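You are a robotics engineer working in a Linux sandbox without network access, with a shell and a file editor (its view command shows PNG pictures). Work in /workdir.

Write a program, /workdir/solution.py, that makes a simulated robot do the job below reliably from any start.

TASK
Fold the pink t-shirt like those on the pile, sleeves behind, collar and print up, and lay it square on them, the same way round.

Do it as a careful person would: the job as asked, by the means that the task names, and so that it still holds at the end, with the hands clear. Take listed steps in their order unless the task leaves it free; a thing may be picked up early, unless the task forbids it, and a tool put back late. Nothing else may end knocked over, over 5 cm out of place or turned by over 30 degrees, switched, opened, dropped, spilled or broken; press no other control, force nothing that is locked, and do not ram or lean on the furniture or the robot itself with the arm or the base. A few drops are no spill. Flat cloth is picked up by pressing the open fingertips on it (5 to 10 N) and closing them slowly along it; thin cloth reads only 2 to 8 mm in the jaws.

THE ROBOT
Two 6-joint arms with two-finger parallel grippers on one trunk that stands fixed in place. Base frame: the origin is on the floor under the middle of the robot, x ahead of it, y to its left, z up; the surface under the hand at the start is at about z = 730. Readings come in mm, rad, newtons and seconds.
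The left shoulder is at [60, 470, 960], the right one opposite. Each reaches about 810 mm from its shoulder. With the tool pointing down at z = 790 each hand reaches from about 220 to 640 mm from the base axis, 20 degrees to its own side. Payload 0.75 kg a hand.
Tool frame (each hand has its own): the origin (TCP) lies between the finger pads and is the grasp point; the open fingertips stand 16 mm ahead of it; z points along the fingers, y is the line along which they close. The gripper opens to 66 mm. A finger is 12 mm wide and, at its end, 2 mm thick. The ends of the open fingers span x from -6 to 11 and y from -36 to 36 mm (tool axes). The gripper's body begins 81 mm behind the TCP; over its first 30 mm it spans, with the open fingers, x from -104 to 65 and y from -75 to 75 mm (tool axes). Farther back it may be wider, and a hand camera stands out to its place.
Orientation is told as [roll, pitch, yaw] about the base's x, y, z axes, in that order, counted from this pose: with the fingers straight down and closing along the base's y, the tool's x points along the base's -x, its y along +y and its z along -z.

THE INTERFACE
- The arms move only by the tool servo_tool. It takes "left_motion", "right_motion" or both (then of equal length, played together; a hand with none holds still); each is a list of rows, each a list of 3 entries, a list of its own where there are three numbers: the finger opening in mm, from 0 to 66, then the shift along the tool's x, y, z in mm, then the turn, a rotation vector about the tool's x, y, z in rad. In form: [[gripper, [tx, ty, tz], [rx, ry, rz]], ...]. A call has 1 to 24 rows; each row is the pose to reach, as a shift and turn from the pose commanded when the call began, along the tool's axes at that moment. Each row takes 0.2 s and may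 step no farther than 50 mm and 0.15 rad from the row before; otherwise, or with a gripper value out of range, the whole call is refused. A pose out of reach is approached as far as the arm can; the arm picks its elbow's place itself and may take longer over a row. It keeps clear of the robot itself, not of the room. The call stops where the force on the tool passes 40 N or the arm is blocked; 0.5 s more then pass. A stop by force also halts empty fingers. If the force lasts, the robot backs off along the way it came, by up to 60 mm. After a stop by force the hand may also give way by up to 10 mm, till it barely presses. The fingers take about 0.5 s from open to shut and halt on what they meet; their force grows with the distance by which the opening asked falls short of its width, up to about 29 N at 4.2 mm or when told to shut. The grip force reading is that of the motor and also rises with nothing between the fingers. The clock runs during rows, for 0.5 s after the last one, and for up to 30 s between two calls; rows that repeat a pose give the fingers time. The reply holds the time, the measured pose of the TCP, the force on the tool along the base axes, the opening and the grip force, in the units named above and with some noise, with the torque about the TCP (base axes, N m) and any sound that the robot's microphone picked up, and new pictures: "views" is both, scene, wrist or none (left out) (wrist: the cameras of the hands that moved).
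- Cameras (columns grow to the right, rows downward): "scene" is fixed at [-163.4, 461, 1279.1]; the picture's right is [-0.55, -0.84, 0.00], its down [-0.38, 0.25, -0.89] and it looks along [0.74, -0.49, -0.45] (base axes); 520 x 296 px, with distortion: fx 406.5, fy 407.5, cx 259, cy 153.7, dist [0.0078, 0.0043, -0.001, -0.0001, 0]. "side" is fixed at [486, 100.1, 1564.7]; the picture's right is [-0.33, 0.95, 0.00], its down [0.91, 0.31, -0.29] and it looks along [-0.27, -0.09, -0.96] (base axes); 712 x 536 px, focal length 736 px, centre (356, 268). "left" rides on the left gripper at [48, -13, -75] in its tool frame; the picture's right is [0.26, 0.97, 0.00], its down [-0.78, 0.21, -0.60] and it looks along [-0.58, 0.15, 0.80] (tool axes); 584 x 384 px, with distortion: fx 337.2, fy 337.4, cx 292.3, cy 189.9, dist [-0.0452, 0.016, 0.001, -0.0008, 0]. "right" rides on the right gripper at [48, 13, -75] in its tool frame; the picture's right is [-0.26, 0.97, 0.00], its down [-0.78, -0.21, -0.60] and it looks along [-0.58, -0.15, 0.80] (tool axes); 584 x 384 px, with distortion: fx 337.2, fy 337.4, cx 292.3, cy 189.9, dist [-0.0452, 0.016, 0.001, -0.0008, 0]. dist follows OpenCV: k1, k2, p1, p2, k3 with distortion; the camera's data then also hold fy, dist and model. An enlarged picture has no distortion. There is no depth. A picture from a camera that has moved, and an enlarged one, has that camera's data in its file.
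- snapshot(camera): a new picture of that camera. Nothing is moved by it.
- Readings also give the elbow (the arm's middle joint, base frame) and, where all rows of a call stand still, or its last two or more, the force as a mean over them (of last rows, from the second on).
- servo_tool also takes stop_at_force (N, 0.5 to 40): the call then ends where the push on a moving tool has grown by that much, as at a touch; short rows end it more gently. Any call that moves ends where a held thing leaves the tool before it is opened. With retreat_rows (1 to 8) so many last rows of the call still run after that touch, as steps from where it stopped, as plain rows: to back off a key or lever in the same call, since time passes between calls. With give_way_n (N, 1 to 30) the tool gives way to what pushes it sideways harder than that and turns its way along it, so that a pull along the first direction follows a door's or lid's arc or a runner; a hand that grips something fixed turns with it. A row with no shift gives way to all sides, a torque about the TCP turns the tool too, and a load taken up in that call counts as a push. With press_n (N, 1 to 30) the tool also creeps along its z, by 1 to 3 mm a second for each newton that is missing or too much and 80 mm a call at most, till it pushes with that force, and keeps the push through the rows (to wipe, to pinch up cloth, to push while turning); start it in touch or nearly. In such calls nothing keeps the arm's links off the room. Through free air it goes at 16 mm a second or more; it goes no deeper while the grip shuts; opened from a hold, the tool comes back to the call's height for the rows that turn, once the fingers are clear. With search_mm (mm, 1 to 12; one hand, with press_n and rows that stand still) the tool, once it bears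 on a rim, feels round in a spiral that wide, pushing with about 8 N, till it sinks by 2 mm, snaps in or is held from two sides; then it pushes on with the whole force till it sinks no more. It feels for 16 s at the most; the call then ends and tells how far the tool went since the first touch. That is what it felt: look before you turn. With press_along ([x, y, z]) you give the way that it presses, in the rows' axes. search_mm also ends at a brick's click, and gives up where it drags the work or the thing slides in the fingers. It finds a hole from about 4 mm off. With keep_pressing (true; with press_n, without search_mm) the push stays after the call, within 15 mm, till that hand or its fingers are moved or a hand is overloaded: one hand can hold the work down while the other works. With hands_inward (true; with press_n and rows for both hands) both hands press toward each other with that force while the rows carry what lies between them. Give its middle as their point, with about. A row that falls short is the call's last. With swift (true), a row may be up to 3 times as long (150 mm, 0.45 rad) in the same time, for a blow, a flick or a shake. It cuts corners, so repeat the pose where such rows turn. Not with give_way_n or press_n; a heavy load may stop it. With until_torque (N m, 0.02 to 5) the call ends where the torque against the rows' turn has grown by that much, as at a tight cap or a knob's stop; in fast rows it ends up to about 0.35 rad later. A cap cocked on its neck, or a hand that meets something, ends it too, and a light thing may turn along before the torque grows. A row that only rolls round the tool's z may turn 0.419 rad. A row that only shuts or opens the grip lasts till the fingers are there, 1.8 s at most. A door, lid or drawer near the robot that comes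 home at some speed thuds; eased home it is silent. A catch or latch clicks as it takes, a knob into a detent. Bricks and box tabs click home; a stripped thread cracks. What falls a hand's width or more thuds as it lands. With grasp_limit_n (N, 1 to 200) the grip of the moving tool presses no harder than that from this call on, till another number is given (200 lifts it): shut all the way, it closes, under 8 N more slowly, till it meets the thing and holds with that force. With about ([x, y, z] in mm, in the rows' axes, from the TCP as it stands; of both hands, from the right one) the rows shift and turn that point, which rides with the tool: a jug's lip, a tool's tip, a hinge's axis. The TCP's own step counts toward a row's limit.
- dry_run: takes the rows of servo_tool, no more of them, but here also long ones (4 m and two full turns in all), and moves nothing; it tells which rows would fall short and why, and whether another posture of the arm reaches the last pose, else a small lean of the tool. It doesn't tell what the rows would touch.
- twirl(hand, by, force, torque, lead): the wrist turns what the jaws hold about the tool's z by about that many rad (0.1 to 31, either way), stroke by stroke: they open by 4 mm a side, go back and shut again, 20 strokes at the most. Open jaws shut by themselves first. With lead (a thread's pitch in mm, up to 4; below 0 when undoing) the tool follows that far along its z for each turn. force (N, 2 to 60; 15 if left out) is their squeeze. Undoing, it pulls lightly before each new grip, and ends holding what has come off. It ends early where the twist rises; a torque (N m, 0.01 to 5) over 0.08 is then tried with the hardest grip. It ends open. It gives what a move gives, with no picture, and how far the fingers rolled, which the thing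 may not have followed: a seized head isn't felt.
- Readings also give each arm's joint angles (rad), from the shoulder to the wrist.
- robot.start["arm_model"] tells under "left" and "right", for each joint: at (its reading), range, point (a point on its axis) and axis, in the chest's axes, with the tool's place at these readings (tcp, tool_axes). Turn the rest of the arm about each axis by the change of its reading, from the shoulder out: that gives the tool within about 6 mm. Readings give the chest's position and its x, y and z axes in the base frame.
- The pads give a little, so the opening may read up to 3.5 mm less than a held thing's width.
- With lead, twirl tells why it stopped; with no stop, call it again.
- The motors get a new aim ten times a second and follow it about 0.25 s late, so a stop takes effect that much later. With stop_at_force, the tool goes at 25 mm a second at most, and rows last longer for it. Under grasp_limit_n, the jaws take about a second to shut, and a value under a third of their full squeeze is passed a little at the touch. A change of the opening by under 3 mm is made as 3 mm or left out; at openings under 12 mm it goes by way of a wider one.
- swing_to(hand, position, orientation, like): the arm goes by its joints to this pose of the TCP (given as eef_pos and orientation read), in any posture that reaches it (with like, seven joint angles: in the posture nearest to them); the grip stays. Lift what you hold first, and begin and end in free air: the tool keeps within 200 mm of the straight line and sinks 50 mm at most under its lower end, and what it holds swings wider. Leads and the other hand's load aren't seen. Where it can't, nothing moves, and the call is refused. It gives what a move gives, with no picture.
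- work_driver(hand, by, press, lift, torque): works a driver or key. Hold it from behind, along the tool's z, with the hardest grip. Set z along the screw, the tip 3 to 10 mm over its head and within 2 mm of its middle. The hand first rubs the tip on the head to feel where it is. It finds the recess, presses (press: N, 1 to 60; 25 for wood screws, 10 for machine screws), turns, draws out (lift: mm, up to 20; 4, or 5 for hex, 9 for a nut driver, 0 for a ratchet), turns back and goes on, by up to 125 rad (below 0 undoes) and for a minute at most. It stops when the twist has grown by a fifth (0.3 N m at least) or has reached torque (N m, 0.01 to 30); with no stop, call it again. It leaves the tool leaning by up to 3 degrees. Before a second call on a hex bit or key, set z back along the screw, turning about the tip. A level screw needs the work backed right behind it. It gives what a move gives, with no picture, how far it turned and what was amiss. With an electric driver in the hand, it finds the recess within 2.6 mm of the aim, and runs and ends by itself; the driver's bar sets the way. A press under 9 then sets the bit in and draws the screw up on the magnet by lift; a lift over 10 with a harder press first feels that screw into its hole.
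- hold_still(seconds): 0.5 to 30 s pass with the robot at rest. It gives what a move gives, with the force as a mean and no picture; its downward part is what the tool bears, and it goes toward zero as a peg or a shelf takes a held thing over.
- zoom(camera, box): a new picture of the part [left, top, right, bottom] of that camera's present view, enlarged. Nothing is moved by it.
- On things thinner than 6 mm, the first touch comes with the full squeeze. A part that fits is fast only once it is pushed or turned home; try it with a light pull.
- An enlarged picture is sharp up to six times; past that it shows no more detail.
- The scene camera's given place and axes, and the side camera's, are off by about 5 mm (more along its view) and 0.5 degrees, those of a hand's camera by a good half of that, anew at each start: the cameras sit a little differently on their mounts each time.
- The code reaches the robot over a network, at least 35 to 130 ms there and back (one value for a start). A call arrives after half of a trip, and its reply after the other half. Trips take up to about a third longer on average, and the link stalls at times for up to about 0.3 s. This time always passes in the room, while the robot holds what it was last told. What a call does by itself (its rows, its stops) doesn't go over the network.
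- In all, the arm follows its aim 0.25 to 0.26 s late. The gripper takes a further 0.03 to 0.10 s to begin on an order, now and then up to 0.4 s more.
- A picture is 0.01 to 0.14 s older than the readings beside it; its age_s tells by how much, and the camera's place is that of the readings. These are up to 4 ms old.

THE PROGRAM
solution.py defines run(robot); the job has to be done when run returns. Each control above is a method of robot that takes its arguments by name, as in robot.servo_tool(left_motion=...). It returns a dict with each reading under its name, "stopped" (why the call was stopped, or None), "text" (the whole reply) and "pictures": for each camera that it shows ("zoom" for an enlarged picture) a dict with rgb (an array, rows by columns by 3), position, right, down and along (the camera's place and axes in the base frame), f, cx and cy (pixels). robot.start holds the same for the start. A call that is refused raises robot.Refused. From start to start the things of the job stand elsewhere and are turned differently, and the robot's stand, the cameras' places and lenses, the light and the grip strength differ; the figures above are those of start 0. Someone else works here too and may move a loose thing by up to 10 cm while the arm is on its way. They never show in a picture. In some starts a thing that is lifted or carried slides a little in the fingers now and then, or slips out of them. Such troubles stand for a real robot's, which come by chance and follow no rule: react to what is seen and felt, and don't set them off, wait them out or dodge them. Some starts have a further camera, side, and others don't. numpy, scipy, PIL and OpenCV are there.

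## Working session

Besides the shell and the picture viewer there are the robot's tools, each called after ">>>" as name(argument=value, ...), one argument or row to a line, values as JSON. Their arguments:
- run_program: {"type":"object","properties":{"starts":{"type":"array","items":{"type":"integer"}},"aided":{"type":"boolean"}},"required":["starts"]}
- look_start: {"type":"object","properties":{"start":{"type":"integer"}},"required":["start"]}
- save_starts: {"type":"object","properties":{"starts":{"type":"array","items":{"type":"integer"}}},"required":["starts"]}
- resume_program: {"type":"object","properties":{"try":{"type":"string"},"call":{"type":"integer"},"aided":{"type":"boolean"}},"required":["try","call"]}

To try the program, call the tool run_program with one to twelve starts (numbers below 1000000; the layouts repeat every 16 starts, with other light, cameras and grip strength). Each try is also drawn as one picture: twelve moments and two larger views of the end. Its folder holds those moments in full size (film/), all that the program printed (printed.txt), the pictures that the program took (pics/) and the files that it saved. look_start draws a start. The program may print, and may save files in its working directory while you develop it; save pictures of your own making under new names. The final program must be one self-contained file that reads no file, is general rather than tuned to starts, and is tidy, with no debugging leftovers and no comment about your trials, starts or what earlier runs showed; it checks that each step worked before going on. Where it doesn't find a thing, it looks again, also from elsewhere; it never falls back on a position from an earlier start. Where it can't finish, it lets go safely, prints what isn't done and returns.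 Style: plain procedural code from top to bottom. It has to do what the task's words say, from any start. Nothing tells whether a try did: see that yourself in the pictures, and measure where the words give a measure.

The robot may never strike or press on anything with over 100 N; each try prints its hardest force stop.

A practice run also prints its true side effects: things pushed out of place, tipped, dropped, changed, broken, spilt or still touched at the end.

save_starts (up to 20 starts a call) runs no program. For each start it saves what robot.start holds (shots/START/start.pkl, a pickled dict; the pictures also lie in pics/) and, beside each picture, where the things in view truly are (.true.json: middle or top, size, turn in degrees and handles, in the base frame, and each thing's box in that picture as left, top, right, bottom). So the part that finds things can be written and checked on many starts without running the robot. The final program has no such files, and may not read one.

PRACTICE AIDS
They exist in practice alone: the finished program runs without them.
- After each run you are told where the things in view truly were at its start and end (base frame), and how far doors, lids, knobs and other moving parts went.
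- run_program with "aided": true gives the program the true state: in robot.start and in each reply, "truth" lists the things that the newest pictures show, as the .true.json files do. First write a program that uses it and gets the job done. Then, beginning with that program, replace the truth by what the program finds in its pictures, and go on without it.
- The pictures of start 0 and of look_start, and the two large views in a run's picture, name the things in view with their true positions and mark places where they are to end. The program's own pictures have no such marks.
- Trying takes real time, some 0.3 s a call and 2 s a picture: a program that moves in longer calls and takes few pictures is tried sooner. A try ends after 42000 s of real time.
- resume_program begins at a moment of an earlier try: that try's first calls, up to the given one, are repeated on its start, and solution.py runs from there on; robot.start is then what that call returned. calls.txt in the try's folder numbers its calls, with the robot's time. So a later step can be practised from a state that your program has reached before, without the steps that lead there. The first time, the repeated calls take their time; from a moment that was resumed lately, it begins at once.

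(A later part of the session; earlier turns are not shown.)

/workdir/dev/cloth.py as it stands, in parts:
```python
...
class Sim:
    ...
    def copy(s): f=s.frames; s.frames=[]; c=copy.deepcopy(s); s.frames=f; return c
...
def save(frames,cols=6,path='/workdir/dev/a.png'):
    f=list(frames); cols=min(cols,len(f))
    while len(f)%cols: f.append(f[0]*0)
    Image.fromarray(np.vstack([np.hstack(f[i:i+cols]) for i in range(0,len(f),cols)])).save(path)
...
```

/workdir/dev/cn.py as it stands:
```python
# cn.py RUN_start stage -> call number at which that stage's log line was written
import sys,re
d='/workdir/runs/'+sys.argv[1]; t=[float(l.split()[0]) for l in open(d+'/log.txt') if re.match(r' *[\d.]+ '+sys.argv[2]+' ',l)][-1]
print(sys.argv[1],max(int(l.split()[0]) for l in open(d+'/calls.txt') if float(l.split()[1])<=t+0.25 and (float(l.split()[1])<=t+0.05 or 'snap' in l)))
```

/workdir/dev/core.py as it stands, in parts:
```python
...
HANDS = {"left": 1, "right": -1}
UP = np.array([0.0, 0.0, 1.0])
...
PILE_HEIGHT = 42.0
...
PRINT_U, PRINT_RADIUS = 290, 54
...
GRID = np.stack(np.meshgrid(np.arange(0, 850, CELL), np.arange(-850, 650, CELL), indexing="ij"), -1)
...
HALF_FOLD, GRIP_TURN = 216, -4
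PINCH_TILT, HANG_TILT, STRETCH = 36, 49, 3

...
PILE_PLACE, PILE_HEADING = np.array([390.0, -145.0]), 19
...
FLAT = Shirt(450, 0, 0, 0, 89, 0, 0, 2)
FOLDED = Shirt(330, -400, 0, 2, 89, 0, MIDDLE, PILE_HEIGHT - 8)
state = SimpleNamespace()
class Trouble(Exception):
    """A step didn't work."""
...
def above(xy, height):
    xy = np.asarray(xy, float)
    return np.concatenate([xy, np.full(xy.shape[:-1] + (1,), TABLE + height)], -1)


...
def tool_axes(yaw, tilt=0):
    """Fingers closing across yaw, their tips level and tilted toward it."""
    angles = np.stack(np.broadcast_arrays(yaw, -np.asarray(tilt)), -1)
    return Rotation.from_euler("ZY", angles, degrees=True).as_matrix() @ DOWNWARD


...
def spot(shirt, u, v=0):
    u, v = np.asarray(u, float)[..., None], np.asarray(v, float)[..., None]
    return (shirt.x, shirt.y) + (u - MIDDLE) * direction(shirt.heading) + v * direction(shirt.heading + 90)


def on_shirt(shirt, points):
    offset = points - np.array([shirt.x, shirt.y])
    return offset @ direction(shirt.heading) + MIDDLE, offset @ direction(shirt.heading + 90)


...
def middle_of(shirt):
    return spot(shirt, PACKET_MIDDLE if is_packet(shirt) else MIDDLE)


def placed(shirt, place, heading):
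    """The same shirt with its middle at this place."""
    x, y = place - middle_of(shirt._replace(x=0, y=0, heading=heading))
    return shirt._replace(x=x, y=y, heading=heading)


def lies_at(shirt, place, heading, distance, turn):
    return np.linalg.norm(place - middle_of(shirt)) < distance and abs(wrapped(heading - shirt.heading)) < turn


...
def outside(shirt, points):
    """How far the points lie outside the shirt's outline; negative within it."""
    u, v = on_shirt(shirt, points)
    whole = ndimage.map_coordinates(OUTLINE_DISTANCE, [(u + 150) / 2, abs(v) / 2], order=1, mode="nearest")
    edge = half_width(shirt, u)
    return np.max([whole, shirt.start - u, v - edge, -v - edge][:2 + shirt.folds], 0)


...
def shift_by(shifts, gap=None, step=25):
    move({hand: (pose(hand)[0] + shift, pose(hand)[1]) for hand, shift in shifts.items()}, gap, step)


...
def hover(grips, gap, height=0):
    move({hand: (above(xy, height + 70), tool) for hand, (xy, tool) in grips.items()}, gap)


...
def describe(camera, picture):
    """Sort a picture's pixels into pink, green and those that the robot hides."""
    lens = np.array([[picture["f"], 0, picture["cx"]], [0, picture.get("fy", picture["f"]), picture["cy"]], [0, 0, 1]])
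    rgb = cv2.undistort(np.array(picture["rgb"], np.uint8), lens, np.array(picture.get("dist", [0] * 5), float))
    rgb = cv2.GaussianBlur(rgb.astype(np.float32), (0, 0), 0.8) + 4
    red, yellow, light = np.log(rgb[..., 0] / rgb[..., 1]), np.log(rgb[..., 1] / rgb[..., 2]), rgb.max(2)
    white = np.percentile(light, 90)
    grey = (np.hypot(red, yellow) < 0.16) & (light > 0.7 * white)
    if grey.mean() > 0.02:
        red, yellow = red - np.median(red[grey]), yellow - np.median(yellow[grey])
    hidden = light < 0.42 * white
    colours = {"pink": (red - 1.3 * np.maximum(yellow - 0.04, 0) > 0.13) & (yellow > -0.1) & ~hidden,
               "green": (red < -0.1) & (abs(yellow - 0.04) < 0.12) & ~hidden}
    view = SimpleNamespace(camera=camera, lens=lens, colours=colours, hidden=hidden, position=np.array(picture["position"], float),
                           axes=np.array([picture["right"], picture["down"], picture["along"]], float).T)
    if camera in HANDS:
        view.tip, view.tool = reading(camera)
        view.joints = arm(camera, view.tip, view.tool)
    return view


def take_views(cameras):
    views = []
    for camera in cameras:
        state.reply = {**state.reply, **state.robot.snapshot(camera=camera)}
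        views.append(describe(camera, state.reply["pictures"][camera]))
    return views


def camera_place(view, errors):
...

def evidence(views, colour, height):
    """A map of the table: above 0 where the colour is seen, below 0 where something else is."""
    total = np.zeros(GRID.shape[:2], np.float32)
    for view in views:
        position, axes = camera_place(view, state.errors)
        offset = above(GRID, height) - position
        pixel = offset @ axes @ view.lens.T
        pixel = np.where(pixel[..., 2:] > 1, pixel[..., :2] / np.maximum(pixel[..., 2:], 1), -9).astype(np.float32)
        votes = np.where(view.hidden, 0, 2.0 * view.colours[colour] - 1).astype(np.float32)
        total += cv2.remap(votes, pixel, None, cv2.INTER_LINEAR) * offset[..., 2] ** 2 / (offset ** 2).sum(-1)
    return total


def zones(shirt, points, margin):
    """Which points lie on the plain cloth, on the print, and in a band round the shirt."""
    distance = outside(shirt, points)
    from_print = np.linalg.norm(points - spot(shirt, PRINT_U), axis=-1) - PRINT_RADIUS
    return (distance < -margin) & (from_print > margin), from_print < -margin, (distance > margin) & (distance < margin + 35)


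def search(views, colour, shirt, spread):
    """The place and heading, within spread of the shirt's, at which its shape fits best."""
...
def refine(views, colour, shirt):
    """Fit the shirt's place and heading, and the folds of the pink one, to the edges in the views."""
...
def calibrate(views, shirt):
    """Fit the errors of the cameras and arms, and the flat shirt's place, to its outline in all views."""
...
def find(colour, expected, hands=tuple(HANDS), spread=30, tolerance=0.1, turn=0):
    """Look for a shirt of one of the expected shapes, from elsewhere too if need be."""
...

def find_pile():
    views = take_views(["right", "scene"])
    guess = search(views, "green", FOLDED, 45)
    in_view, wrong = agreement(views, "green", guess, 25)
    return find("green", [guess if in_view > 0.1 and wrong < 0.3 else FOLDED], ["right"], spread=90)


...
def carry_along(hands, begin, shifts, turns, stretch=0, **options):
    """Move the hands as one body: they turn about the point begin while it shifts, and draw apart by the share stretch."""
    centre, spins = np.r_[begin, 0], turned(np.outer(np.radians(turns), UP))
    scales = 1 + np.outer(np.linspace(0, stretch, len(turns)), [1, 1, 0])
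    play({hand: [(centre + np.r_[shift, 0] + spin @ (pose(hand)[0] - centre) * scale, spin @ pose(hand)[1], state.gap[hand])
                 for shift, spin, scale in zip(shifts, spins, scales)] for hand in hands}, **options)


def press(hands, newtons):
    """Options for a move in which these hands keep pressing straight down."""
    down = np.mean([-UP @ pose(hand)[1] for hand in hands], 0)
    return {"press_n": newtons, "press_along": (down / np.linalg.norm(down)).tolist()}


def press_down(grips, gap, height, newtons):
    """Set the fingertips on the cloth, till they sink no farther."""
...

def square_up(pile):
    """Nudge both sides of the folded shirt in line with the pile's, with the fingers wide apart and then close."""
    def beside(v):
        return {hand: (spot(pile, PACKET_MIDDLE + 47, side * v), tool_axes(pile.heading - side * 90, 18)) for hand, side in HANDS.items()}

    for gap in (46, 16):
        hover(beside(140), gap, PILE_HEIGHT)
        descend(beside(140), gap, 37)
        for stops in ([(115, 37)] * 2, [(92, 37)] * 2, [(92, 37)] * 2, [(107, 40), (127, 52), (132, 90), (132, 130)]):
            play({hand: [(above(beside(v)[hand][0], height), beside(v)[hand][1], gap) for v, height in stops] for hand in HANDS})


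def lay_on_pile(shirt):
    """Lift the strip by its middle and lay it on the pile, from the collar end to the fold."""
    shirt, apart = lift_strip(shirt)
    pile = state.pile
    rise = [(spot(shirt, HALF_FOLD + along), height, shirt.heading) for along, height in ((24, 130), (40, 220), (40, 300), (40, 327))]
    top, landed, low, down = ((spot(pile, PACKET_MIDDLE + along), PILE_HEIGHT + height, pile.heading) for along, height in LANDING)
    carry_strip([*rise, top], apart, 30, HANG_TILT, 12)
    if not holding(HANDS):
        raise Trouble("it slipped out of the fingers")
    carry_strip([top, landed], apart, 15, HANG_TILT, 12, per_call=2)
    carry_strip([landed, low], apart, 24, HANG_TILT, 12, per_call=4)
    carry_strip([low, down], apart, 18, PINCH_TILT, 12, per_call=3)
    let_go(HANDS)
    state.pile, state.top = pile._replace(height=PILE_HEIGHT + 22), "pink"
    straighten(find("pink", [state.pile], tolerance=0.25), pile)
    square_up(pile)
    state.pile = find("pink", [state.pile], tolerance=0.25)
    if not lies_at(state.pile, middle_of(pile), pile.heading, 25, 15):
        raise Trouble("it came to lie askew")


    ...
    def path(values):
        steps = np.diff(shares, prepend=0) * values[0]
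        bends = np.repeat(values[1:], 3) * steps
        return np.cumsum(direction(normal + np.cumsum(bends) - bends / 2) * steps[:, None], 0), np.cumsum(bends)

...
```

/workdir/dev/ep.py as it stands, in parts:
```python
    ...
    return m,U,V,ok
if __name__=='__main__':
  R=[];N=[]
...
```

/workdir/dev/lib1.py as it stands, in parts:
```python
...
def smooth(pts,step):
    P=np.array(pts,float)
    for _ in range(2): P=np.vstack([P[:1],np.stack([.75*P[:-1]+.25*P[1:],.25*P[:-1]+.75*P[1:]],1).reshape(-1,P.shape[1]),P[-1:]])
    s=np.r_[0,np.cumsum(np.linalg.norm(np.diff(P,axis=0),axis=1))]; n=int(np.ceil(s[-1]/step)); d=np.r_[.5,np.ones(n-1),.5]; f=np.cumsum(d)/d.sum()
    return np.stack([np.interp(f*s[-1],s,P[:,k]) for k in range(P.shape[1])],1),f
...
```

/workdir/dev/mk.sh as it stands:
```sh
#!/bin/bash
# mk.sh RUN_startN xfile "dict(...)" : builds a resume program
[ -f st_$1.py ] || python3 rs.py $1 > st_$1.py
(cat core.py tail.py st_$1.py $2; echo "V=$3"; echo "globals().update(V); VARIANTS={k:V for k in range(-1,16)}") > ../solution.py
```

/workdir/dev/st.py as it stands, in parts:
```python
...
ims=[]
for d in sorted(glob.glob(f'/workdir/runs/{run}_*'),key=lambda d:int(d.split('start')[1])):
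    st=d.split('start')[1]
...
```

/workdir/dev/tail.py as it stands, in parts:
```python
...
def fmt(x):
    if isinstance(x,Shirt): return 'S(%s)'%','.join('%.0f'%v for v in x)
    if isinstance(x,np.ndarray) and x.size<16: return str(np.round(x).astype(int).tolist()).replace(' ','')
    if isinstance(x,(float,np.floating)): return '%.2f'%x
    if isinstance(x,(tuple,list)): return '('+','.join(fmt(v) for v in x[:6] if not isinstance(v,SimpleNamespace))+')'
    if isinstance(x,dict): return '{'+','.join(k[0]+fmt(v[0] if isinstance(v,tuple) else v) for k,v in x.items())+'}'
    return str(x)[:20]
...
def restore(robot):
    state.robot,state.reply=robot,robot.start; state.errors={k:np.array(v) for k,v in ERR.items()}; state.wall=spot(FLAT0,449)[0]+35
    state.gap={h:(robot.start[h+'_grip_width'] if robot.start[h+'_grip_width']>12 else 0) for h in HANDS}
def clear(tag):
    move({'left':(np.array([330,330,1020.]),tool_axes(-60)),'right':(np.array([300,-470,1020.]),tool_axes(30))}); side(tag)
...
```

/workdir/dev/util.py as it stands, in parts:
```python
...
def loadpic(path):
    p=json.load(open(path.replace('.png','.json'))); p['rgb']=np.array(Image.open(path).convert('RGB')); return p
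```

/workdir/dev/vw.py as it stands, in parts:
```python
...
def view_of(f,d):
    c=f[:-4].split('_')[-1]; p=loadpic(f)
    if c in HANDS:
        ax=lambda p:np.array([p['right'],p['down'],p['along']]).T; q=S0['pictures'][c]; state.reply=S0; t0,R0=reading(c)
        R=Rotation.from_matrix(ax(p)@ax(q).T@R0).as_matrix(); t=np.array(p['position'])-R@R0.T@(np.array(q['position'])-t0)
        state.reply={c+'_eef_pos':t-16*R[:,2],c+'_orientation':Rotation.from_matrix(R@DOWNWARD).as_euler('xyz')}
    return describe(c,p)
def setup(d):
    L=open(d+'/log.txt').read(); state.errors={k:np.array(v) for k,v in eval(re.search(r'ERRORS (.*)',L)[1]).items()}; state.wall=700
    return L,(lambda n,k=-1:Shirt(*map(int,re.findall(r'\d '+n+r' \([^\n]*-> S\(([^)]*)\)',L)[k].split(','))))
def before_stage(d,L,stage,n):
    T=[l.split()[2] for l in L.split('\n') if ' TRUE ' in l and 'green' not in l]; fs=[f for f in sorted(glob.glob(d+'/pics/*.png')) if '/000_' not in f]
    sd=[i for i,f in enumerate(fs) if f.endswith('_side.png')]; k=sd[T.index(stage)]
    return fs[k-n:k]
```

View /workdir/dev/a.png

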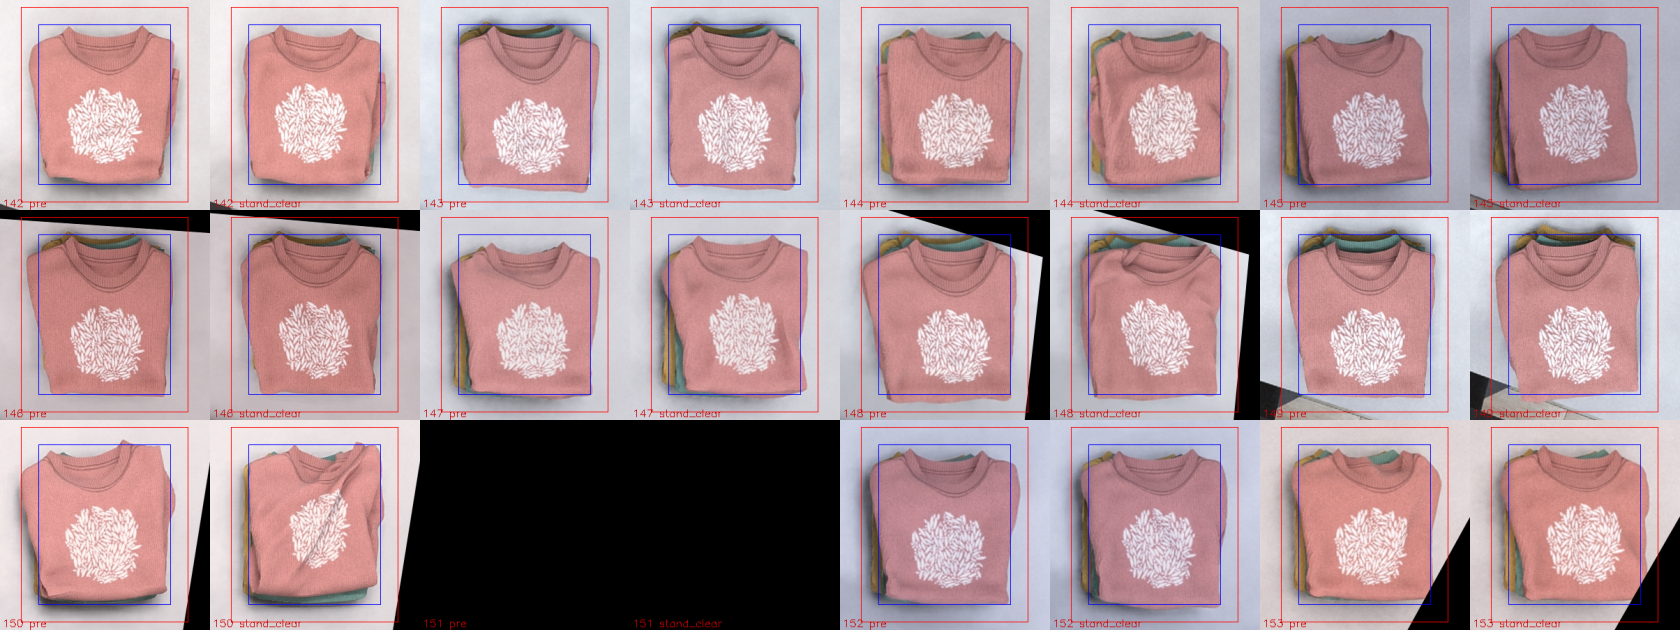

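```bash
cd /workdir/dev; for s in 148 150; do grep -A4 " pinch (" ../runs/068_start$s/log.txt | tail -5 | grep -v TRUE | cut -c1-150; done; cp core.py core_068.py; cp core_064.py core.py; cp core.py ../solution.py; cat vw.py | head -20; cat > pd.py <<'E'
# pd.py RUNS -> spread of the print in the look after laying
import sys,os,re,pickle
from vw import *
from concurrent.futures import ProcessPoolExecutor
def one(d):
    fs=[f for f in sorted(glob.glob(d+'/pics/*.png')) if '/000_' not in f and not f.endswith('side.png')]; cam=[f[:-4].split('_')[-1] for f in fs]
    state.wall=700; state.errors={"left": np.zeros(15), "right": np.zeros(15), "scene": np.zeros(6)}
    if os.path.exists(d+'/log.txt'): state.errors={k:np.array(v) for k,v in eval([l for l in open(d+'/log.txt') if 'ERRORS ' in l][0].split('ERRORS ')[1]).items()}
    else: V=[view_of(f,d) for f in fs[:10]]; calibrate(V[3:],search(V[3:],'pink',search(V[:3],'pink',FLAT,45),12))
    high=lambda i:json.load(open(fs[i][:-4]+'.json'))['position'][2]>1020
    ks=[i for i in range(len(fs)-2) if cam[i:i+3]==['left','right','scene'] and high(i) and high(i+1)]; k=ks[-2 if '/068' in d else -1]
    V=[view_of(fs[i],d) for i in(k,k+1,k+2)]; p=refine(V,'pink',search(V,'pink',placed(FOLDED,PILE_PLACE,PILE_HEADING)._replace(height=64),30)); out=[]
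    for vs in(V[:1],V[1:2],V[:2],V):
        seen=evidence(vs,'pink',p.height); u,v=on_shirt(p,GRID)
        m=(seen<-.2)&(outside(p,GRID)<-12)&(np.linalg.norm(GRID-spot(p,PRINT_U),axis=-1)<PRINT_RADIUS+20)
        out+=[v[m].std(),u[m].std(),v[m].mean()]
    return d.split('/')[-1].replace('start',''),out
if __name__=='__main__':
    ds=[d for run in sys.argv[1].split(',') for d in sorted(glob.glob(f'/workdir/runs/{run}_*'))]
    with ProcessPoolExecutor(4) as ex: R=list(ex.map(one,ds))
    pickle.dump(R,open('pd.pkl','wb')); X=np.array([r[1] for r in R]); print(len(R),np.nanmedian(X,0).round(1))
    for n,o in sorted(R,key=lambda r:r[1][0]+r[1][3])[:18]: print(n,' | '.join('%4.1f %4.1f %3.0f'%tuple(o[i:i+3]) for i in(0,3,6,9)))
E
OMP_NUM_THREADS=1 python3 pd.py 052,059,060,061,064,068
```

```text
175.5 pinch ({l[430,-73],r[467,-170]},30,2,52.00,5) -> True
176.7     . 2  l[425,-71,818]w2.0/33F[6,-11,-2] r[462,-184,815]w2.3/33F[5,6,-3]
177.7     . 2  l[427,-68,817]w2.0/33F[5,-11,-2] r[463,-186,815]w2.3/32F[-7,4,-1]
178.8     . 2  l[433,-65,805]w2.0/33F[-3,-2,3] r[473,-185,800]w2.3/33F[-8,4,2]
190.7 pinch ({l[433,-68],r[470,-165]},30,2,52.00,5) -> True
191.7     . 2  l[432,-68,817]w2.0/29F[7,-10,-3] r[465,-181,814]w1.7/33F[5,7,-4]
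192.7     . 2  l[430,-66,816]w2.0/30F[2,-5,-1] r[464,-184,815]w1.7/33F[-5,5,-1]
193.7     . 2  l[436,-67,806]w2.0/30F[-2,-1,2] r[476,-187,803]w1.7/33F[-8,5,2]
# views rebuilt from a run's saved pictures
import sys,glob,re,json,numpy as np,core
from core import *
from util import loadpic,shot
S0=shot(0)
def view_of(f,d):
    c=f[:-4].split('_')[-1]; p=loadpic(f)
    if c in HANDS:
        ax=lambda p:np.array([p['right'],p['down'],p['along']]).T; q=S0['pictures'][c]; state.reply=S0; t0,R0=reading(c)
        R=Rotation.from_matrix(ax(p)@ax(q).T@R0).as_matrix(); t=np.array(p['position'])-R@R0.T@(np.array(q['position'])-t0)
        state.reply={c+'_eef_pos':t-16*R[:,2],c+'_orientation':Rotation.from_matrix(R@DOWNWARD).as_euler('xyz')}
    return describe(c,p)
def setup(d):
    L=open(d+'/log.txt').read(); state.errors={k:np.array(v) for k,v in eval(re.search(r'ERRORS (.*)',L)[1]).items()}; state.wall=700
    return L,(lambda n,k=-1:Shirt(*map(int,re.findall(r'\d '+n+r' \([^\n]*-> S\(([^)]*)\)',L)[k].split(','))))
def before_stage(d,L,stage,n):
    T=[l.split()[2] for l in L.split('\n') if ' TRUE ' in l and 'green' not in l]; fs=[f for f in sorted(glob.glob(d+'/pics/*.png')) if '/000_' not in f]
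    sd=[i for i,f in enumerate(fs) if f.endswith('_side.png')]; k=sd[T.index(stage)]
    return fs[k-n:k]
72 [23.3 23.3 -7.5 25.2 24.7 -1.1 22.6 23.7 -5.9 23.1 23.1 -4.4]
060_139 18.9 20.7 -15 | 24.0 23.5  -1 | 18.9 21.8 -11 | 23.1 21.7  -4
064_147 20.2 19.4 -15 | 23.9 20.9  -2 | 18.9 20.7 -12 | 23.3 19.2  -5
060_133 19.6 22.6 -12 | 24.7 25.0  -1 | 17.8 25.8 -12 | 23.6 23.7  -4
060_134 23.5 24.6  -7 | 21.1 26.0   2 | 20.0 24.3  -2 | 21.5 22.6  -1
061_136 20.7 23.7  -8 | 24.2 24.7   5 | 19.4 23.3  -5 | 20.1 21.1  -4
064_149 20.9 23.2 -10 | 24.2 24.8   2 | 20.3 22.5  -7 | 23.1 22.0  -2
061_138 19.9 23.4 -10 | 25.3 23.6  -3 | 20.8 22.9 -10 | 22.2 24.4  -7
059_131 20.3 23.4  -9 | 25.2 23.7  -7 | 20.9 23.5 -11 | 20.7 22.7 -11
060_135 21.2 22.7  -7 | 24.7 24.3   5 | 19.5 24.1  -3 | 19.5 24.1  -3
060_136 22.2 23.3 -15 | 24.1 24.4 -13 | 22.3 24.0 -16 | 22.1 22.1 -15
064_143 22.6 22.7  -7 | 23.7 24.8  -2 | 21.1 24.8  -5 | 22.9 24.3  -2
060_140 22.7 23.6  -3 | 24.0 24.9   1 | 21.6 23.9  -4 | 22.3 21.8  -2
052_136 23.0 22.7 -23 | 23.9 23.2 -10 | 20.6 22.7 -17 | 21.7 20.8 -18
061_131 22.7 22.4  -3 | 24.2 23.7   0 | 22.8 22.6  -2 | 22.8 21.8  -2
064_148 22.3 23.6  -5 | 25.0 23.7  -4 | 23.6 23.4  -7 | 22.2 22.6  -5
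052_131 23.9 23.6 -13 | 23.4 25.7  -8 | 22.6 23.9 -11 | 23.2 22.3 -12
059_133 22.0 22.1 -15 | 25.5 24.2  -6 | 22.0 23.2 -13 | 24.3 22.8  -8
068_143 22.3 21.1  -9 | 25.2 22.7   1 | 21.9 22.0  -6 | 24.0 21.8  -2
```

```bash
cd /workdir/dev; cat > pd2.py <<'E'
# pd2.py RUNS -> rectified looks after laying, cached
import sys,os,re,pickle
from vw import *
from concurrent.futures import ProcessPoolExecutor
def one(d):
    fs=[f for f in sorted(glob.glob(d+'/pics/*.png')) if '/000_' not in f and not f.endswith('side.png')]; cam=[f[:-4].split('_')[-1] for f in fs]
    state.wall=700; state.errors={"left": np.zeros(15), "right": np.zeros(15), "scene": np.zeros(6)}
    if os.path.exists(d+'/log.txt'): state.errors={k:np.array(v) for k,v in eval([l for l in open(d+'/log.txt') if 'ERRORS ' in l][0].split('ERRORS ')[1]).items()}
    else: V=[view_of(f,d) for f in fs[:10]]; calibrate(V[3:],search(V[3:],'pink',search(V[:3],'pink',FLAT,45),12))
    high=lambda i:json.load(open(fs[i][:-4]+'.json'))['position'][2]>1020
    ks=[i for i in range(len(fs)-2) if cam[i:i+3]==['left','right','scene'] and high(i) and high(i+1)]; k=ks[-2 if '/068' in d else -1]
    V=[view_of(fs[i],d) for i in(k,k+1,k+2)]; p=refine(V,'pink',search(V,'pink',placed(FOLDED,PILE_PLACE,PILE_HEADING)._replace(height=64),30)); out=[]
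    u,v=np.meshgrid(np.arange(470,209,-1.),np.arange(120,-121,-1.),indexing='ij')
    for view,i in zip(V[:2],(k,k+1)):
        pos,ax=camera_place(view,state.errors); P=(above(spot(p,u,v),p.height)-pos)@ax@view.lens.T; P=(P[...,:2]/P[...,2:]).astype('f4'); q=loadpic(fs[i])
        rgb=cv2.undistort(np.array(q['rgb'],np.uint8),view.lens,np.array(q.get('dist',[0]*5),float))
        out.append((cv2.remap(rgb,P,None,cv2.INTER_LINEAR),cv2.remap(view.colours['pink'].astype('f4'),P,None,cv2.INTER_LINEAR)>.5))
    return d.split('/')[-1].replace('start',''),out
if __name__=='__main__':
    ds=[d for run in sys.argv[1].split(',') for d in sorted(glob.glob(f'/workdir/runs/{run}_*'))]
    with ProcessPoolExecutor(4) as ex: R=list(ex.map(one,ds))
    pickle.dump(R,open('pd2.pkl','wb'))
E
OMP_NUM_THREADS=1 python3 pd2.py 048,049,050,052,059,060,061,064,068; cat > pd3.py <<'E'
import pickle,numpy as np,cv2
from scipy import ndimage
from PIL import Image
R=pickle.load(open('pd2.pkl','rb')); S=[]
for n,out in R:
    s=[]
    for rgb,m in out:
        l=np.log(cv2.GaussianBlur(rgb.astype('f4'),(0,0),.8).max(2)+4)[470-385:470-350,120-60:120+61]
        prof=np.median(l,0); s.append(np.ptp(ndimage.gaussian_filter1d(prof,2)-ndimage.gaussian_filter1d(prof,10)))
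    S.append(s)
S=np.array(S); o=np.argsort(-S.mean(1)); print(len(S),np.percentile(S.mean(1),[10,50,75,90]).round(3)); ims=[]
for i in o[:16]:
    im=R[i][1][1][0].copy(); cv2.putText(im,'%s %.0f %.0f'%(R[i][0],*(100*S[i])),(3,255),0,.55,(200,0,0),2); ims.append(cv2.resize(im,None,fx=.85,fy=.85,interpolation=cv2.INTER_AREA))
print([(R[i][0],round(100*S[i].mean(),1)) for i in o[:24]])
Image.fromarray(np.vstack([np.hstack(ims[i:i+8]) for i in range(0,16,8)])).save('a.png')
E
rm -f a.png; python3 pd3.py | sed 's/np.float[0-9]*//g'
```

```text
108 [0.017 0.029 0.046 0.082]
[('050_126', (57.0)), ('060_139', (23.4)), ('060_134', (21.7)), ('060_133', (17.8)), ('052_136', (17.4)), ('060_135', (17.0)), ('064_147', (14.1)), ('061_136', (12.1)), ('059_137', (9.3)), ('060_138', (8.3)), ('061_138', (8.2)), ('049_109', (8.2)), ('052_138', (7.5)), ('048_75', (7.3)), ('049_113', (6.0)), ('050_115', (6.0)), ('050_125', (5.9)), ('060_140', (5.9)), ('050_120', (5.4)), ('052_135', (5.3)), ('061_132', (5.3)), ('064_149', (5.3)), ('049_116', (5.0)), ('059_135', (5.0))]
```

View /workdir/dev/a.png

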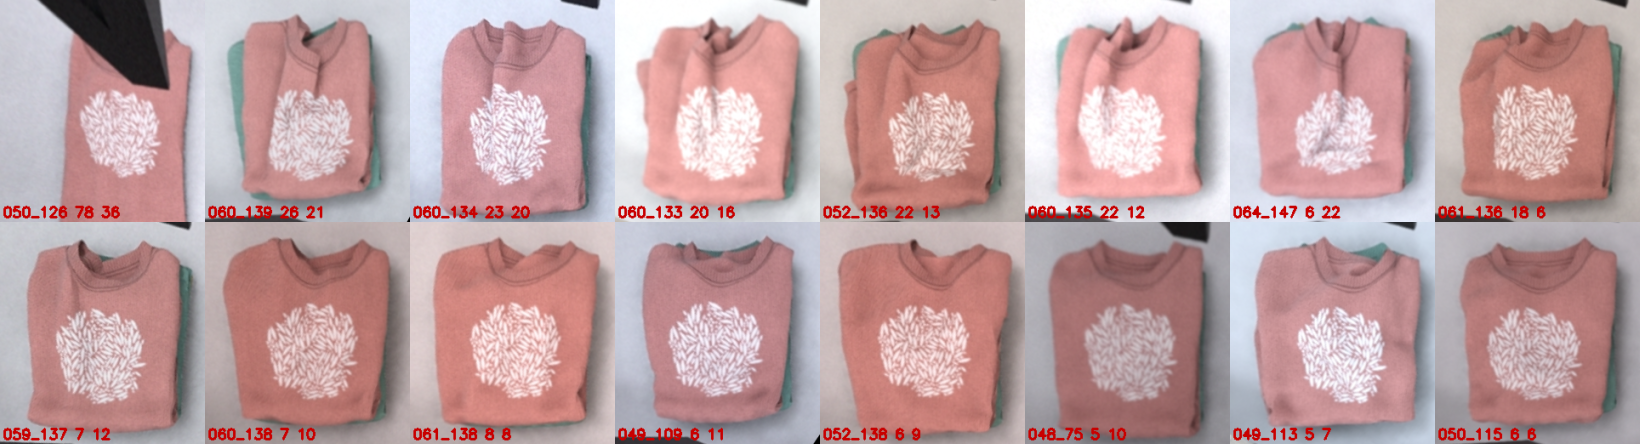

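```bash
cd /workdir/dev; python3 - <<'E'
s=open('core.py').read()
def rep(a,b):
    global s
    assert s.count(a)==1,a
    s=s.replace(a,b)
rep("""    view = SimpleNamespace(camera=camera, lens=lens, colours=colours, hidden=hidden, position=np.array(picture["position"], float),
                           axes=np.array([picture["right"], picture["down"], picture["along"]], float).T)
""","""    view = SimpleNamespace(camera=camera, lens=lens, colours=colours, hidden=hidden, light=light,
                           position=np.array(picture["position"], float),
                           axes=np.array([picture["right"], picture["down"], picture["along"]], float).T)
""")
rep(s[s.index("def evidence(views"):s.index("def zones(")],'''def read_off(view, image, points):
    """An image's values where the points appear in the view; 0 where they lie outside it."""
    position, axes = camera_place(view, state.errors)
    pixel = (points - position) @ axes @ view.lens.T
    pixel = np.where(pixel[..., 2:] > 1, pixel[..., :2] / np.maximum(pixel[..., 2:], 1), -9)
    return cv2.remap(image.astype(np.float32), pixel.astype(np.float32), None, cv2.INTER_LINEAR)


def evidence(views, colour, height):
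    """A map of the table: above 0 where the colour is seen, below 0 where something else is."""
    total, points = np.zeros(GRID.shape[:2], np.float32), above(GRID, height)
    for view in views:
        offset = points - camera_place(view, state.errors)[0]
        votes = np.where(view.hidden, 0, 2.0 * view.colours[colour] - 1)
        total += read_off(view, votes, points) * offset[..., 2] ** 2 / (offset ** 2).sum(-1)
    return total


''')
rep('''def find_pile():''','''def is_pleated(packet):
    """Whether a line of shade crosses the plain cloth between the folded shirt's print and collar."""
    points = above(spot(packet, *np.mgrid[350:386, -60:61]), packet.height)
    shades = [np.median(np.log1p(read_off(view, view.light, points)), 0)
              for view in take_views(HANDS) if read_off(view, ~view.hidden, points).mean() > 0.9]
    return any(np.ptp(ndimage.gaussian_filter1d(shade, 2) - ndimage.gaussian_filter1d(shade, 10)) > 0.15 for shade in shades)


def find_pile():''')
sq=s[s.index("def square_up(pile):"):s.index("def lay_on_pile(shirt):")]
rep(sq,"")
rep('''    square_up(pile)
    state.pile = find("pink", [state.pile], tolerance=0.25)
    if not lies_at(state.pile, middle_of(pile), pile.heading, 25, 15):
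        raise Trouble("it came to lie askew")


''','''    neaten(pile)


'''+sq+'''def smooth(packet):
    """Stroke the folded shirt's chest outward with both hands."""
    gap, height, u = 40, PILE_HEIGHT + 10, 400
    grips = {hand: (spot(packet, u, side * 45), tool_axes(packet.heading - side * 90, PINCH_TILT)) for hand, side in HANDS.items()}
    hover(grips, gap, height)
    press_down(grips, gap, height, 3)
    carry_along(HANDS, spot(packet, u), np.zeros((6, 2)), np.zeros(6), stretch=0.9, **press(HANDS, 3))
    shift_by(dict.fromkeys(HANDS, 70 * UP), step=35)


def neaten(pile):
    """Square up the folded shirt, and smooth it if it shows a pleat."""
    for attempt in range(3):
        if attempt:
            smooth(state.pile)
        square_up(pile)
        state.pile = find("pink", [state.pile], tolerance=0.25)
        if not lies_at(state.pile, middle_of(pile), pile.heading, 25, 15):
            raise Trouble("it came to lie askew")
        if not is_pleated(state.pile):
            return
    raise Trouble("a pleat stays in it")


''')
rep("STRETCH = 36, 49, 3","STRETCH = 36, 49, 2")
open('core.py','w').write(s)
E
cat > xs.py <<'E'
def resumed(robot):
    restore(robot); state.pile=PILE._replace(height=64); clear('stand_clear')
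    for attempt in range(3):
        state.pile=find("pink",[state.pile],tolerance=0.25); p=is_pleated(state.pile); print(fmt(state.pile),p)
        if not p or attempt==2: break
        smooth(state.pile); clear('stand_clear'); square_up(PILE); clear('stand_clear')
E
for r in 060_start139 060_start135 061_start136 060_start134; do python3 cn.py $r lay_on_pile; done; ./mk.sh 060_start139 xs.py "dict()"
```

```text
060_start139 181
060_start135 139
061_start136 156
060_start134 143
```

>>> resume_program(
  try="060_start139",
  call=181,
  aided=true,
)

```text
start 139: the program ran to its end; ended at 222 s after 38 calls; force stops 0; side effects: shirt pile was pushed out of place; picture: runs/069_start139/film.png
truly, at the start (base frame, mm): stencilled pink t-shirt middle [464.0, -64.0, 732.0], its own corners (two of the hem, then the upper outer ends) [[233.0, 103.0, 732.0], [232.0, -230.0, 732.0], [579.0, -316.0, 733.0], [579.0, 188.0, 733.0]], the middle of its top edge [667.0, -64.0, 732.0], 100% lying open; folded green t-shirt middle [453.0, -517.0, 761.0], turned -89.0 degrees; folded yellow t-shirt middle [463.0, -514.0, 740.0], turned -92.0 degrees
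truly, at the end (base frame, mm): stencilled pink t-shirt middle [387.0, -149.0, 788.0], its own corners (two of the hem, then the upper outer ends) [[464.0, -118.0, 777.0], [492.0, -182.0, 774.0], [422.0, -101.0, 792.0], [442.0, -200.0, 789.0]], the middle of its top edge [483.0, -113.0, 773.0], 24% lying open; folded green t-shirt middle [396.0, -148.0, 761.0], turned -71.0 degrees; folded yellow t-shirt middle [406.0, -139.0, 740.0], turned -75.0 degrees
L 8 {}
S(278,-188,13,2,75,-1,240,64) True
S(279,-188,19,2,75,10,243,64) False
t 221.4
```

```bash
cd /workdir/dev; ./mk.sh 060_start135 xs.py "dict()"
```

```text
(no output)
```

>>> resume_program(
  try="060_start135",
  call=139,
  aided=true,
)

```text
start 135: the program ran to its end; ended at 143 s after 1 calls; force stops 0; side effects: shirt pile was pushed out of place; picture: runs/070_start135/film.png
truly, at the start (base frame, mm): stencilled pink t-shirt middle [463.0, 129.0, 732.0], its own corners (two of the hem, then the upper outer ends) [[204.0, 248.0, 732.0], [268.0, -79.0, 732.0], [624.0, -96.0, 732.0], [527.0, 399.0, 733.0]], the middle of its top edge [662.0, 169.0, 732.0], 100% lying open; folded green t-shirt middle [440.0, -347.0, 761.0], turned -86.0 degrees; folded yellow t-shirt middle [452.0, -340.0, 740.0], turned -89.0 degrees
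truly, at the end (base frame, mm): stencilled pink t-shirt middle [382.0, -154.0, 790.0], its own corners (two of the hem, then the upper outer ends) [[448.0, -120.0, 773.0], [454.0, -147.0, 784.0], [425.0, -102.0, 796.0], [404.0, -129.0, 792.0]], the middle of its top edge [487.0, -125.0, 782.0], 24% lying open; folded green t-shirt middle [397.0, -148.0, 761.0], turned -72.0 degrees; folded yellow t-shirt middle [406.0, -137.0, 740.0], turned -74.0 degrees
L 8 {}
ERR Refused('66.1 is not a number from 0 to 66')
t 143.2
```

```bash
cd /workdir/dev; ./mk.sh 061_start136 xs.py "dict()"
```

```text
(no output)
```

>>> resume_program(
  try="061_start136",
  call=156,
  aided=true,
)

```text
start 136: the program ran to its end; ended at 168 s after 8 calls; force stops 0; side effects: shirt pile was pushed out of place; picture: runs/071_start136/film.png
truly, at the start (base frame, mm): stencilled pink t-shirt middle [417.0, -122.0, 732.0], its own corners (two of the hem, then the upper outer ends) [[180.0, 37.0, 732.0], [191.0, -295.0, 732.0], [540.0, -370.0, 733.0], [522.0, 134.0, 732.0]], the middle of its top edge [620.0, -115.0, 732.0], 100% lying open; folded green t-shirt middle [430.0, -580.0, 761.0], turned -84.0 degrees; folded yellow t-shirt middle [442.0, -571.0, 740.0], turned -87.0 degrees
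truly, at the end (base frame, mm): stencilled pink t-shirt middle [373.0, -144.0, 790.0], its own corners (two of the hem, then the upper outer ends) [[444.0, -114.0, 778.0], [437.0, -144.0, 783.0], [401.0, -85.0, 789.0], [411.0, -165.0, 800.0]], the middle of its top edge [481.0, -102.0, 790.0], 25% lying open; folded green t-shirt middle [390.0, -140.0, 761.0], turned -71.0 degrees; folded yellow t-shirt middle [399.0, -131.0, 740.0], turned -73.0 degrees
L 8 {}
S(275,-182,21,2,86,3,234,64) False
t 167.7
```

```bash
cd /workdir/dev; cp core.py ../solution.py; rm -f a.png; python3 me.py 069,070,071 "stand_clear" | cut -c1-112
```

```text
069_139 stand_clear size 165x225 w 148/150/154 edges L-26 R +2 N +2 F -6 out  9, 6 fill 0.86 neck  80, -6 h53 
069_139 stand_clear size 176x229 w 150/162/173 edges L-10 R -4 N +0 F -0 out  7, 6 fill 0.86 neck  93,  8 h40 
069_139 stand_clear size 174x228 w 150/162/172 edges L-12 R -2 N -0 F -0 out  4, 7 fill 0.88 neck  94,  5 h40 
071_136 stand_clear size 181x222 w 165/171/180 edges L +2 R-10 N -4 F -2 out  5, 4 fill 0.87 neck  98,  6 h50 
```

View /workdir/dev/a.png

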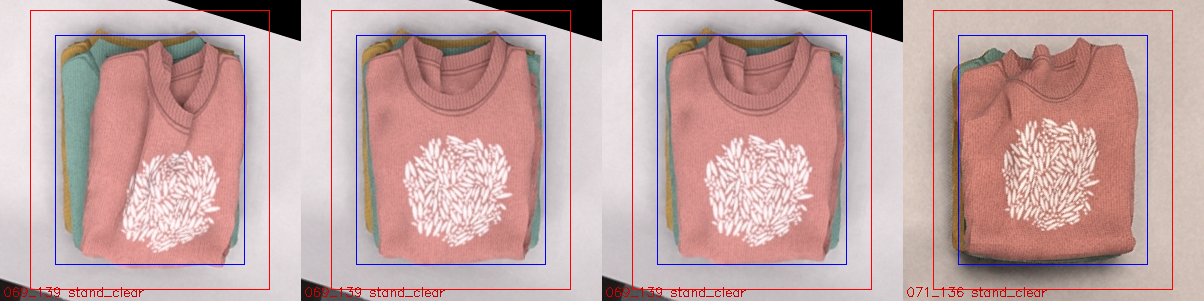

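```bash
cd /workdir/dev; sed -i "s/state.gap={h:(robot.start\[h+'_grip_width'\] if/state.gap={h:(min(robot.start[h+'_grip_width'],66) if/" tail.py; cat > xs.py <<'E'
def score(packet):
    points = above(spot(packet, *np.mgrid[350:386, -60:61]), packet.height)
    shades = [np.median(np.log1p(read_off(view, view.light, points)), 0) for view in take_views(HANDS)]
    return [int(100*np.ptp(ndimage.gaussian_filter1d(shade, 2) - ndimage.gaussian_filter1d(shade, 10))) for shade in shades]
def resumed(robot):
    restore(robot); state.pile=PILE._replace(height=64); clear('stand_clear')
    for attempt in range(3):
        state.pile=find("pink",[state.pile],tolerance=0.25); p=score(state.pile); print(fmt(state.pile),p)
        if (attempt and max(p)<12) or attempt==2: break
        smooth(state.pile); square_up(PILE); clear('stand_clear')
E
./mk.sh 061_start136 xs.py "dict()"
```

```text
(no output)
```

>>> resume_program(
  try="061_start136",
  call=156,
  aided=true,
)

```text
start 136: the program ran to its end; ended at 199 s after 36 calls; force stops 0; side effects: shirt pile was pushed out of place; picture: runs/072_start136/film.png
truly, at the start (base frame, mm): stencilled pink t-shirt middle [417.0, -122.0, 732.0], its own corners (two of the hem, then the upper outer ends) [[180.0, 37.0, 732.0], [191.0, -295.0, 732.0], [540.0, -370.0, 733.0], [522.0, 134.0, 732.0]], the middle of its top edge [620.0, -115.0, 732.0], 100% lying open; folded green t-shirt middle [430.0, -580.0, 761.0], turned -84.0 degrees; folded yellow t-shirt middle [442.0, -571.0, 740.0], turned -87.0 degrees
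truly, at the end (base frame, mm): stencilled pink t-shirt middle [372.0, -141.0, 787.0], its own corners (two of the hem, then the upper outer ends) [[444.0, -112.0, 775.0], [440.0, -146.0, 780.0], [395.0, -72.0, 781.0], [413.0, -158.0, 798.0]], the middle of its top edge [476.0, -87.0, 773.0], 28% lying open; folded green t-shirt middle [390.0, -143.0, 761.0], turned -71.0 degrees; folded yellow t-shirt middle [398.0, -132.0, 740.0], turned -73.0 degrees
L 8 {}
S(274,-182,21,2,85,5,235,64) [15, 7]
S(281,-187,28,2,86,16,227,64) [2, 5]
t 198.4
```

```bash
cd /workdir/dev; ./mk.sh 060_start135 xs.py "dict()"
```

```text
(no output)
```

>>> resume_program(
  try="060_start135",
  call=139,
  aided=true,
)

```text
start 135: the program ran to its end; ended at 181 s after 36 calls; force stops 0; side effects: shirt pile was pushed out of place; picture: runs/073_start135/film.png
truly, at the start (base frame, mm): stencilled pink t-shirt middle [463.0, 129.0, 732.0], its own corners (two of the hem, then the upper outer ends) [[204.0, 248.0, 732.0], [268.0, -79.0, 732.0], [624.0, -96.0, 732.0], [527.0, 399.0, 733.0]], the middle of its top edge [662.0, 169.0, 732.0], 100% lying open; folded green t-shirt middle [440.0, -347.0, 761.0], turned -86.0 degrees; folded yellow t-shirt middle [452.0, -340.0, 740.0], turned -89.0 degrees
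truly, at the end (base frame, mm): stencilled pink t-shirt middle [382.0, -147.0, 787.0], its own corners (two of the hem, then the upper outer ends) [[449.0, -107.0, 778.0], [455.0, -144.0, 778.0], [421.0, -89.0, 791.0], [405.0, -124.0, 787.0]], the middle of its top edge [494.0, -124.0, 773.0], 26% lying open; folded green t-shirt middle [398.0, -147.0, 761.0], turned -72.0 degrees; folded yellow t-shirt middle [406.0, -137.0, 740.0], turned -74.0 degrees
L 8 {}
S(271,-192,18,2,84,-2,241,64) [17, 15]
S(277,-186,19,2,86,5,237,64) [4, 4]
t 180.1
```

```bash
cd /workdir/dev; ./mk.sh 061_start141 xs.py "dict()"
```

```text
(no output)
```

>>> resume_program(
  try="061_start141",
  call=161,
  aided=true,
)

```text
start 141: the program ran to its end; ended at 203 s after 36 calls; force stops 0; side effects: shirt pile was pushed out of place; picture: runs/074_start141/film.png
truly, at the start (base frame, mm): stencilled pink t-shirt middle [499.0, -105.0, 732.0], its own corners (two of the hem, then the upper outer ends) [[305.0, 103.0, 732.0], [239.0, -223.0, 732.0], [562.0, -375.0, 733.0], [661.0, 120.0, 733.0]], the middle of its top edge [698.0, -145.0, 732.0], 100% lying open; folded green t-shirt middle [474.0, -528.0, 761.0], turned -60.0 degrees; folded yellow t-shirt middle [480.0, -524.0, 740.0], turned -63.0 degrees
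truly, at the end (base frame, mm): stencilled pink t-shirt middle [380.0, -140.0, 783.0], its own corners (two of the hem, then the upper outer ends) [[457.0, -84.0, 775.0], [468.0, -140.0, 778.0], [426.0, -80.0, 794.0], [447.0, -132.0, 784.0]], the middle of its top edge [480.0, -103.0, 773.0], 28% lying open; folded green t-shirt middle [391.0, -146.0, 761.0], turned -73.0 degrees; folded yellow t-shirt middle [397.0, -134.0, 740.0], turned -75.0 degrees
L 8 {}
S(269,-179,19,2,81,23,238,64) [1, 1]
S(271,-181,21,2,84,20,235,64) [1, 1]
t 202.0
```

```bash
cd /workdir/dev; cp core.py ../solution.py; rm -f a.png; python3 me.py 072,073,074 "stand_clear" | cut -c1-112
```

```text
072_136 stand_clear size 180x222 w 165/171/180 edges L +2 R-10 N -4 F -2 out  5, 3 fill 0.88 neck  98,  6 h50 
072_136 stand_clear size 199x228 w 170/182/197 edges L+18 R -8 N -2 F +2 out  8, 3 fill 0.84 neck 100, 25 h44 
073_135 stand_clear size 185x217 w 171/173/185 edges L -4 R +0 N +2 F-14 out  6, 5 fill 0.86 neck  93, -6 h53 
073_135 stand_clear size 185x218 w 177/177/184 edges L -2 R -2 N +2 F-14 out  3, 4 fill 0.90 neck  98, -8 h43 
074_141 stand_clear size 217x222 w 171/186/217 edges L+20 R +8 N -6 F -2 out 22, 8 fill 0.81 neck  93,  2 h34 
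074_141 stand_clear size 207x226 w 172/190/206 edges L+20 R -2 N -4 F +0 out 14, 5 fill 0.85 neck  98, 15 h34 
```

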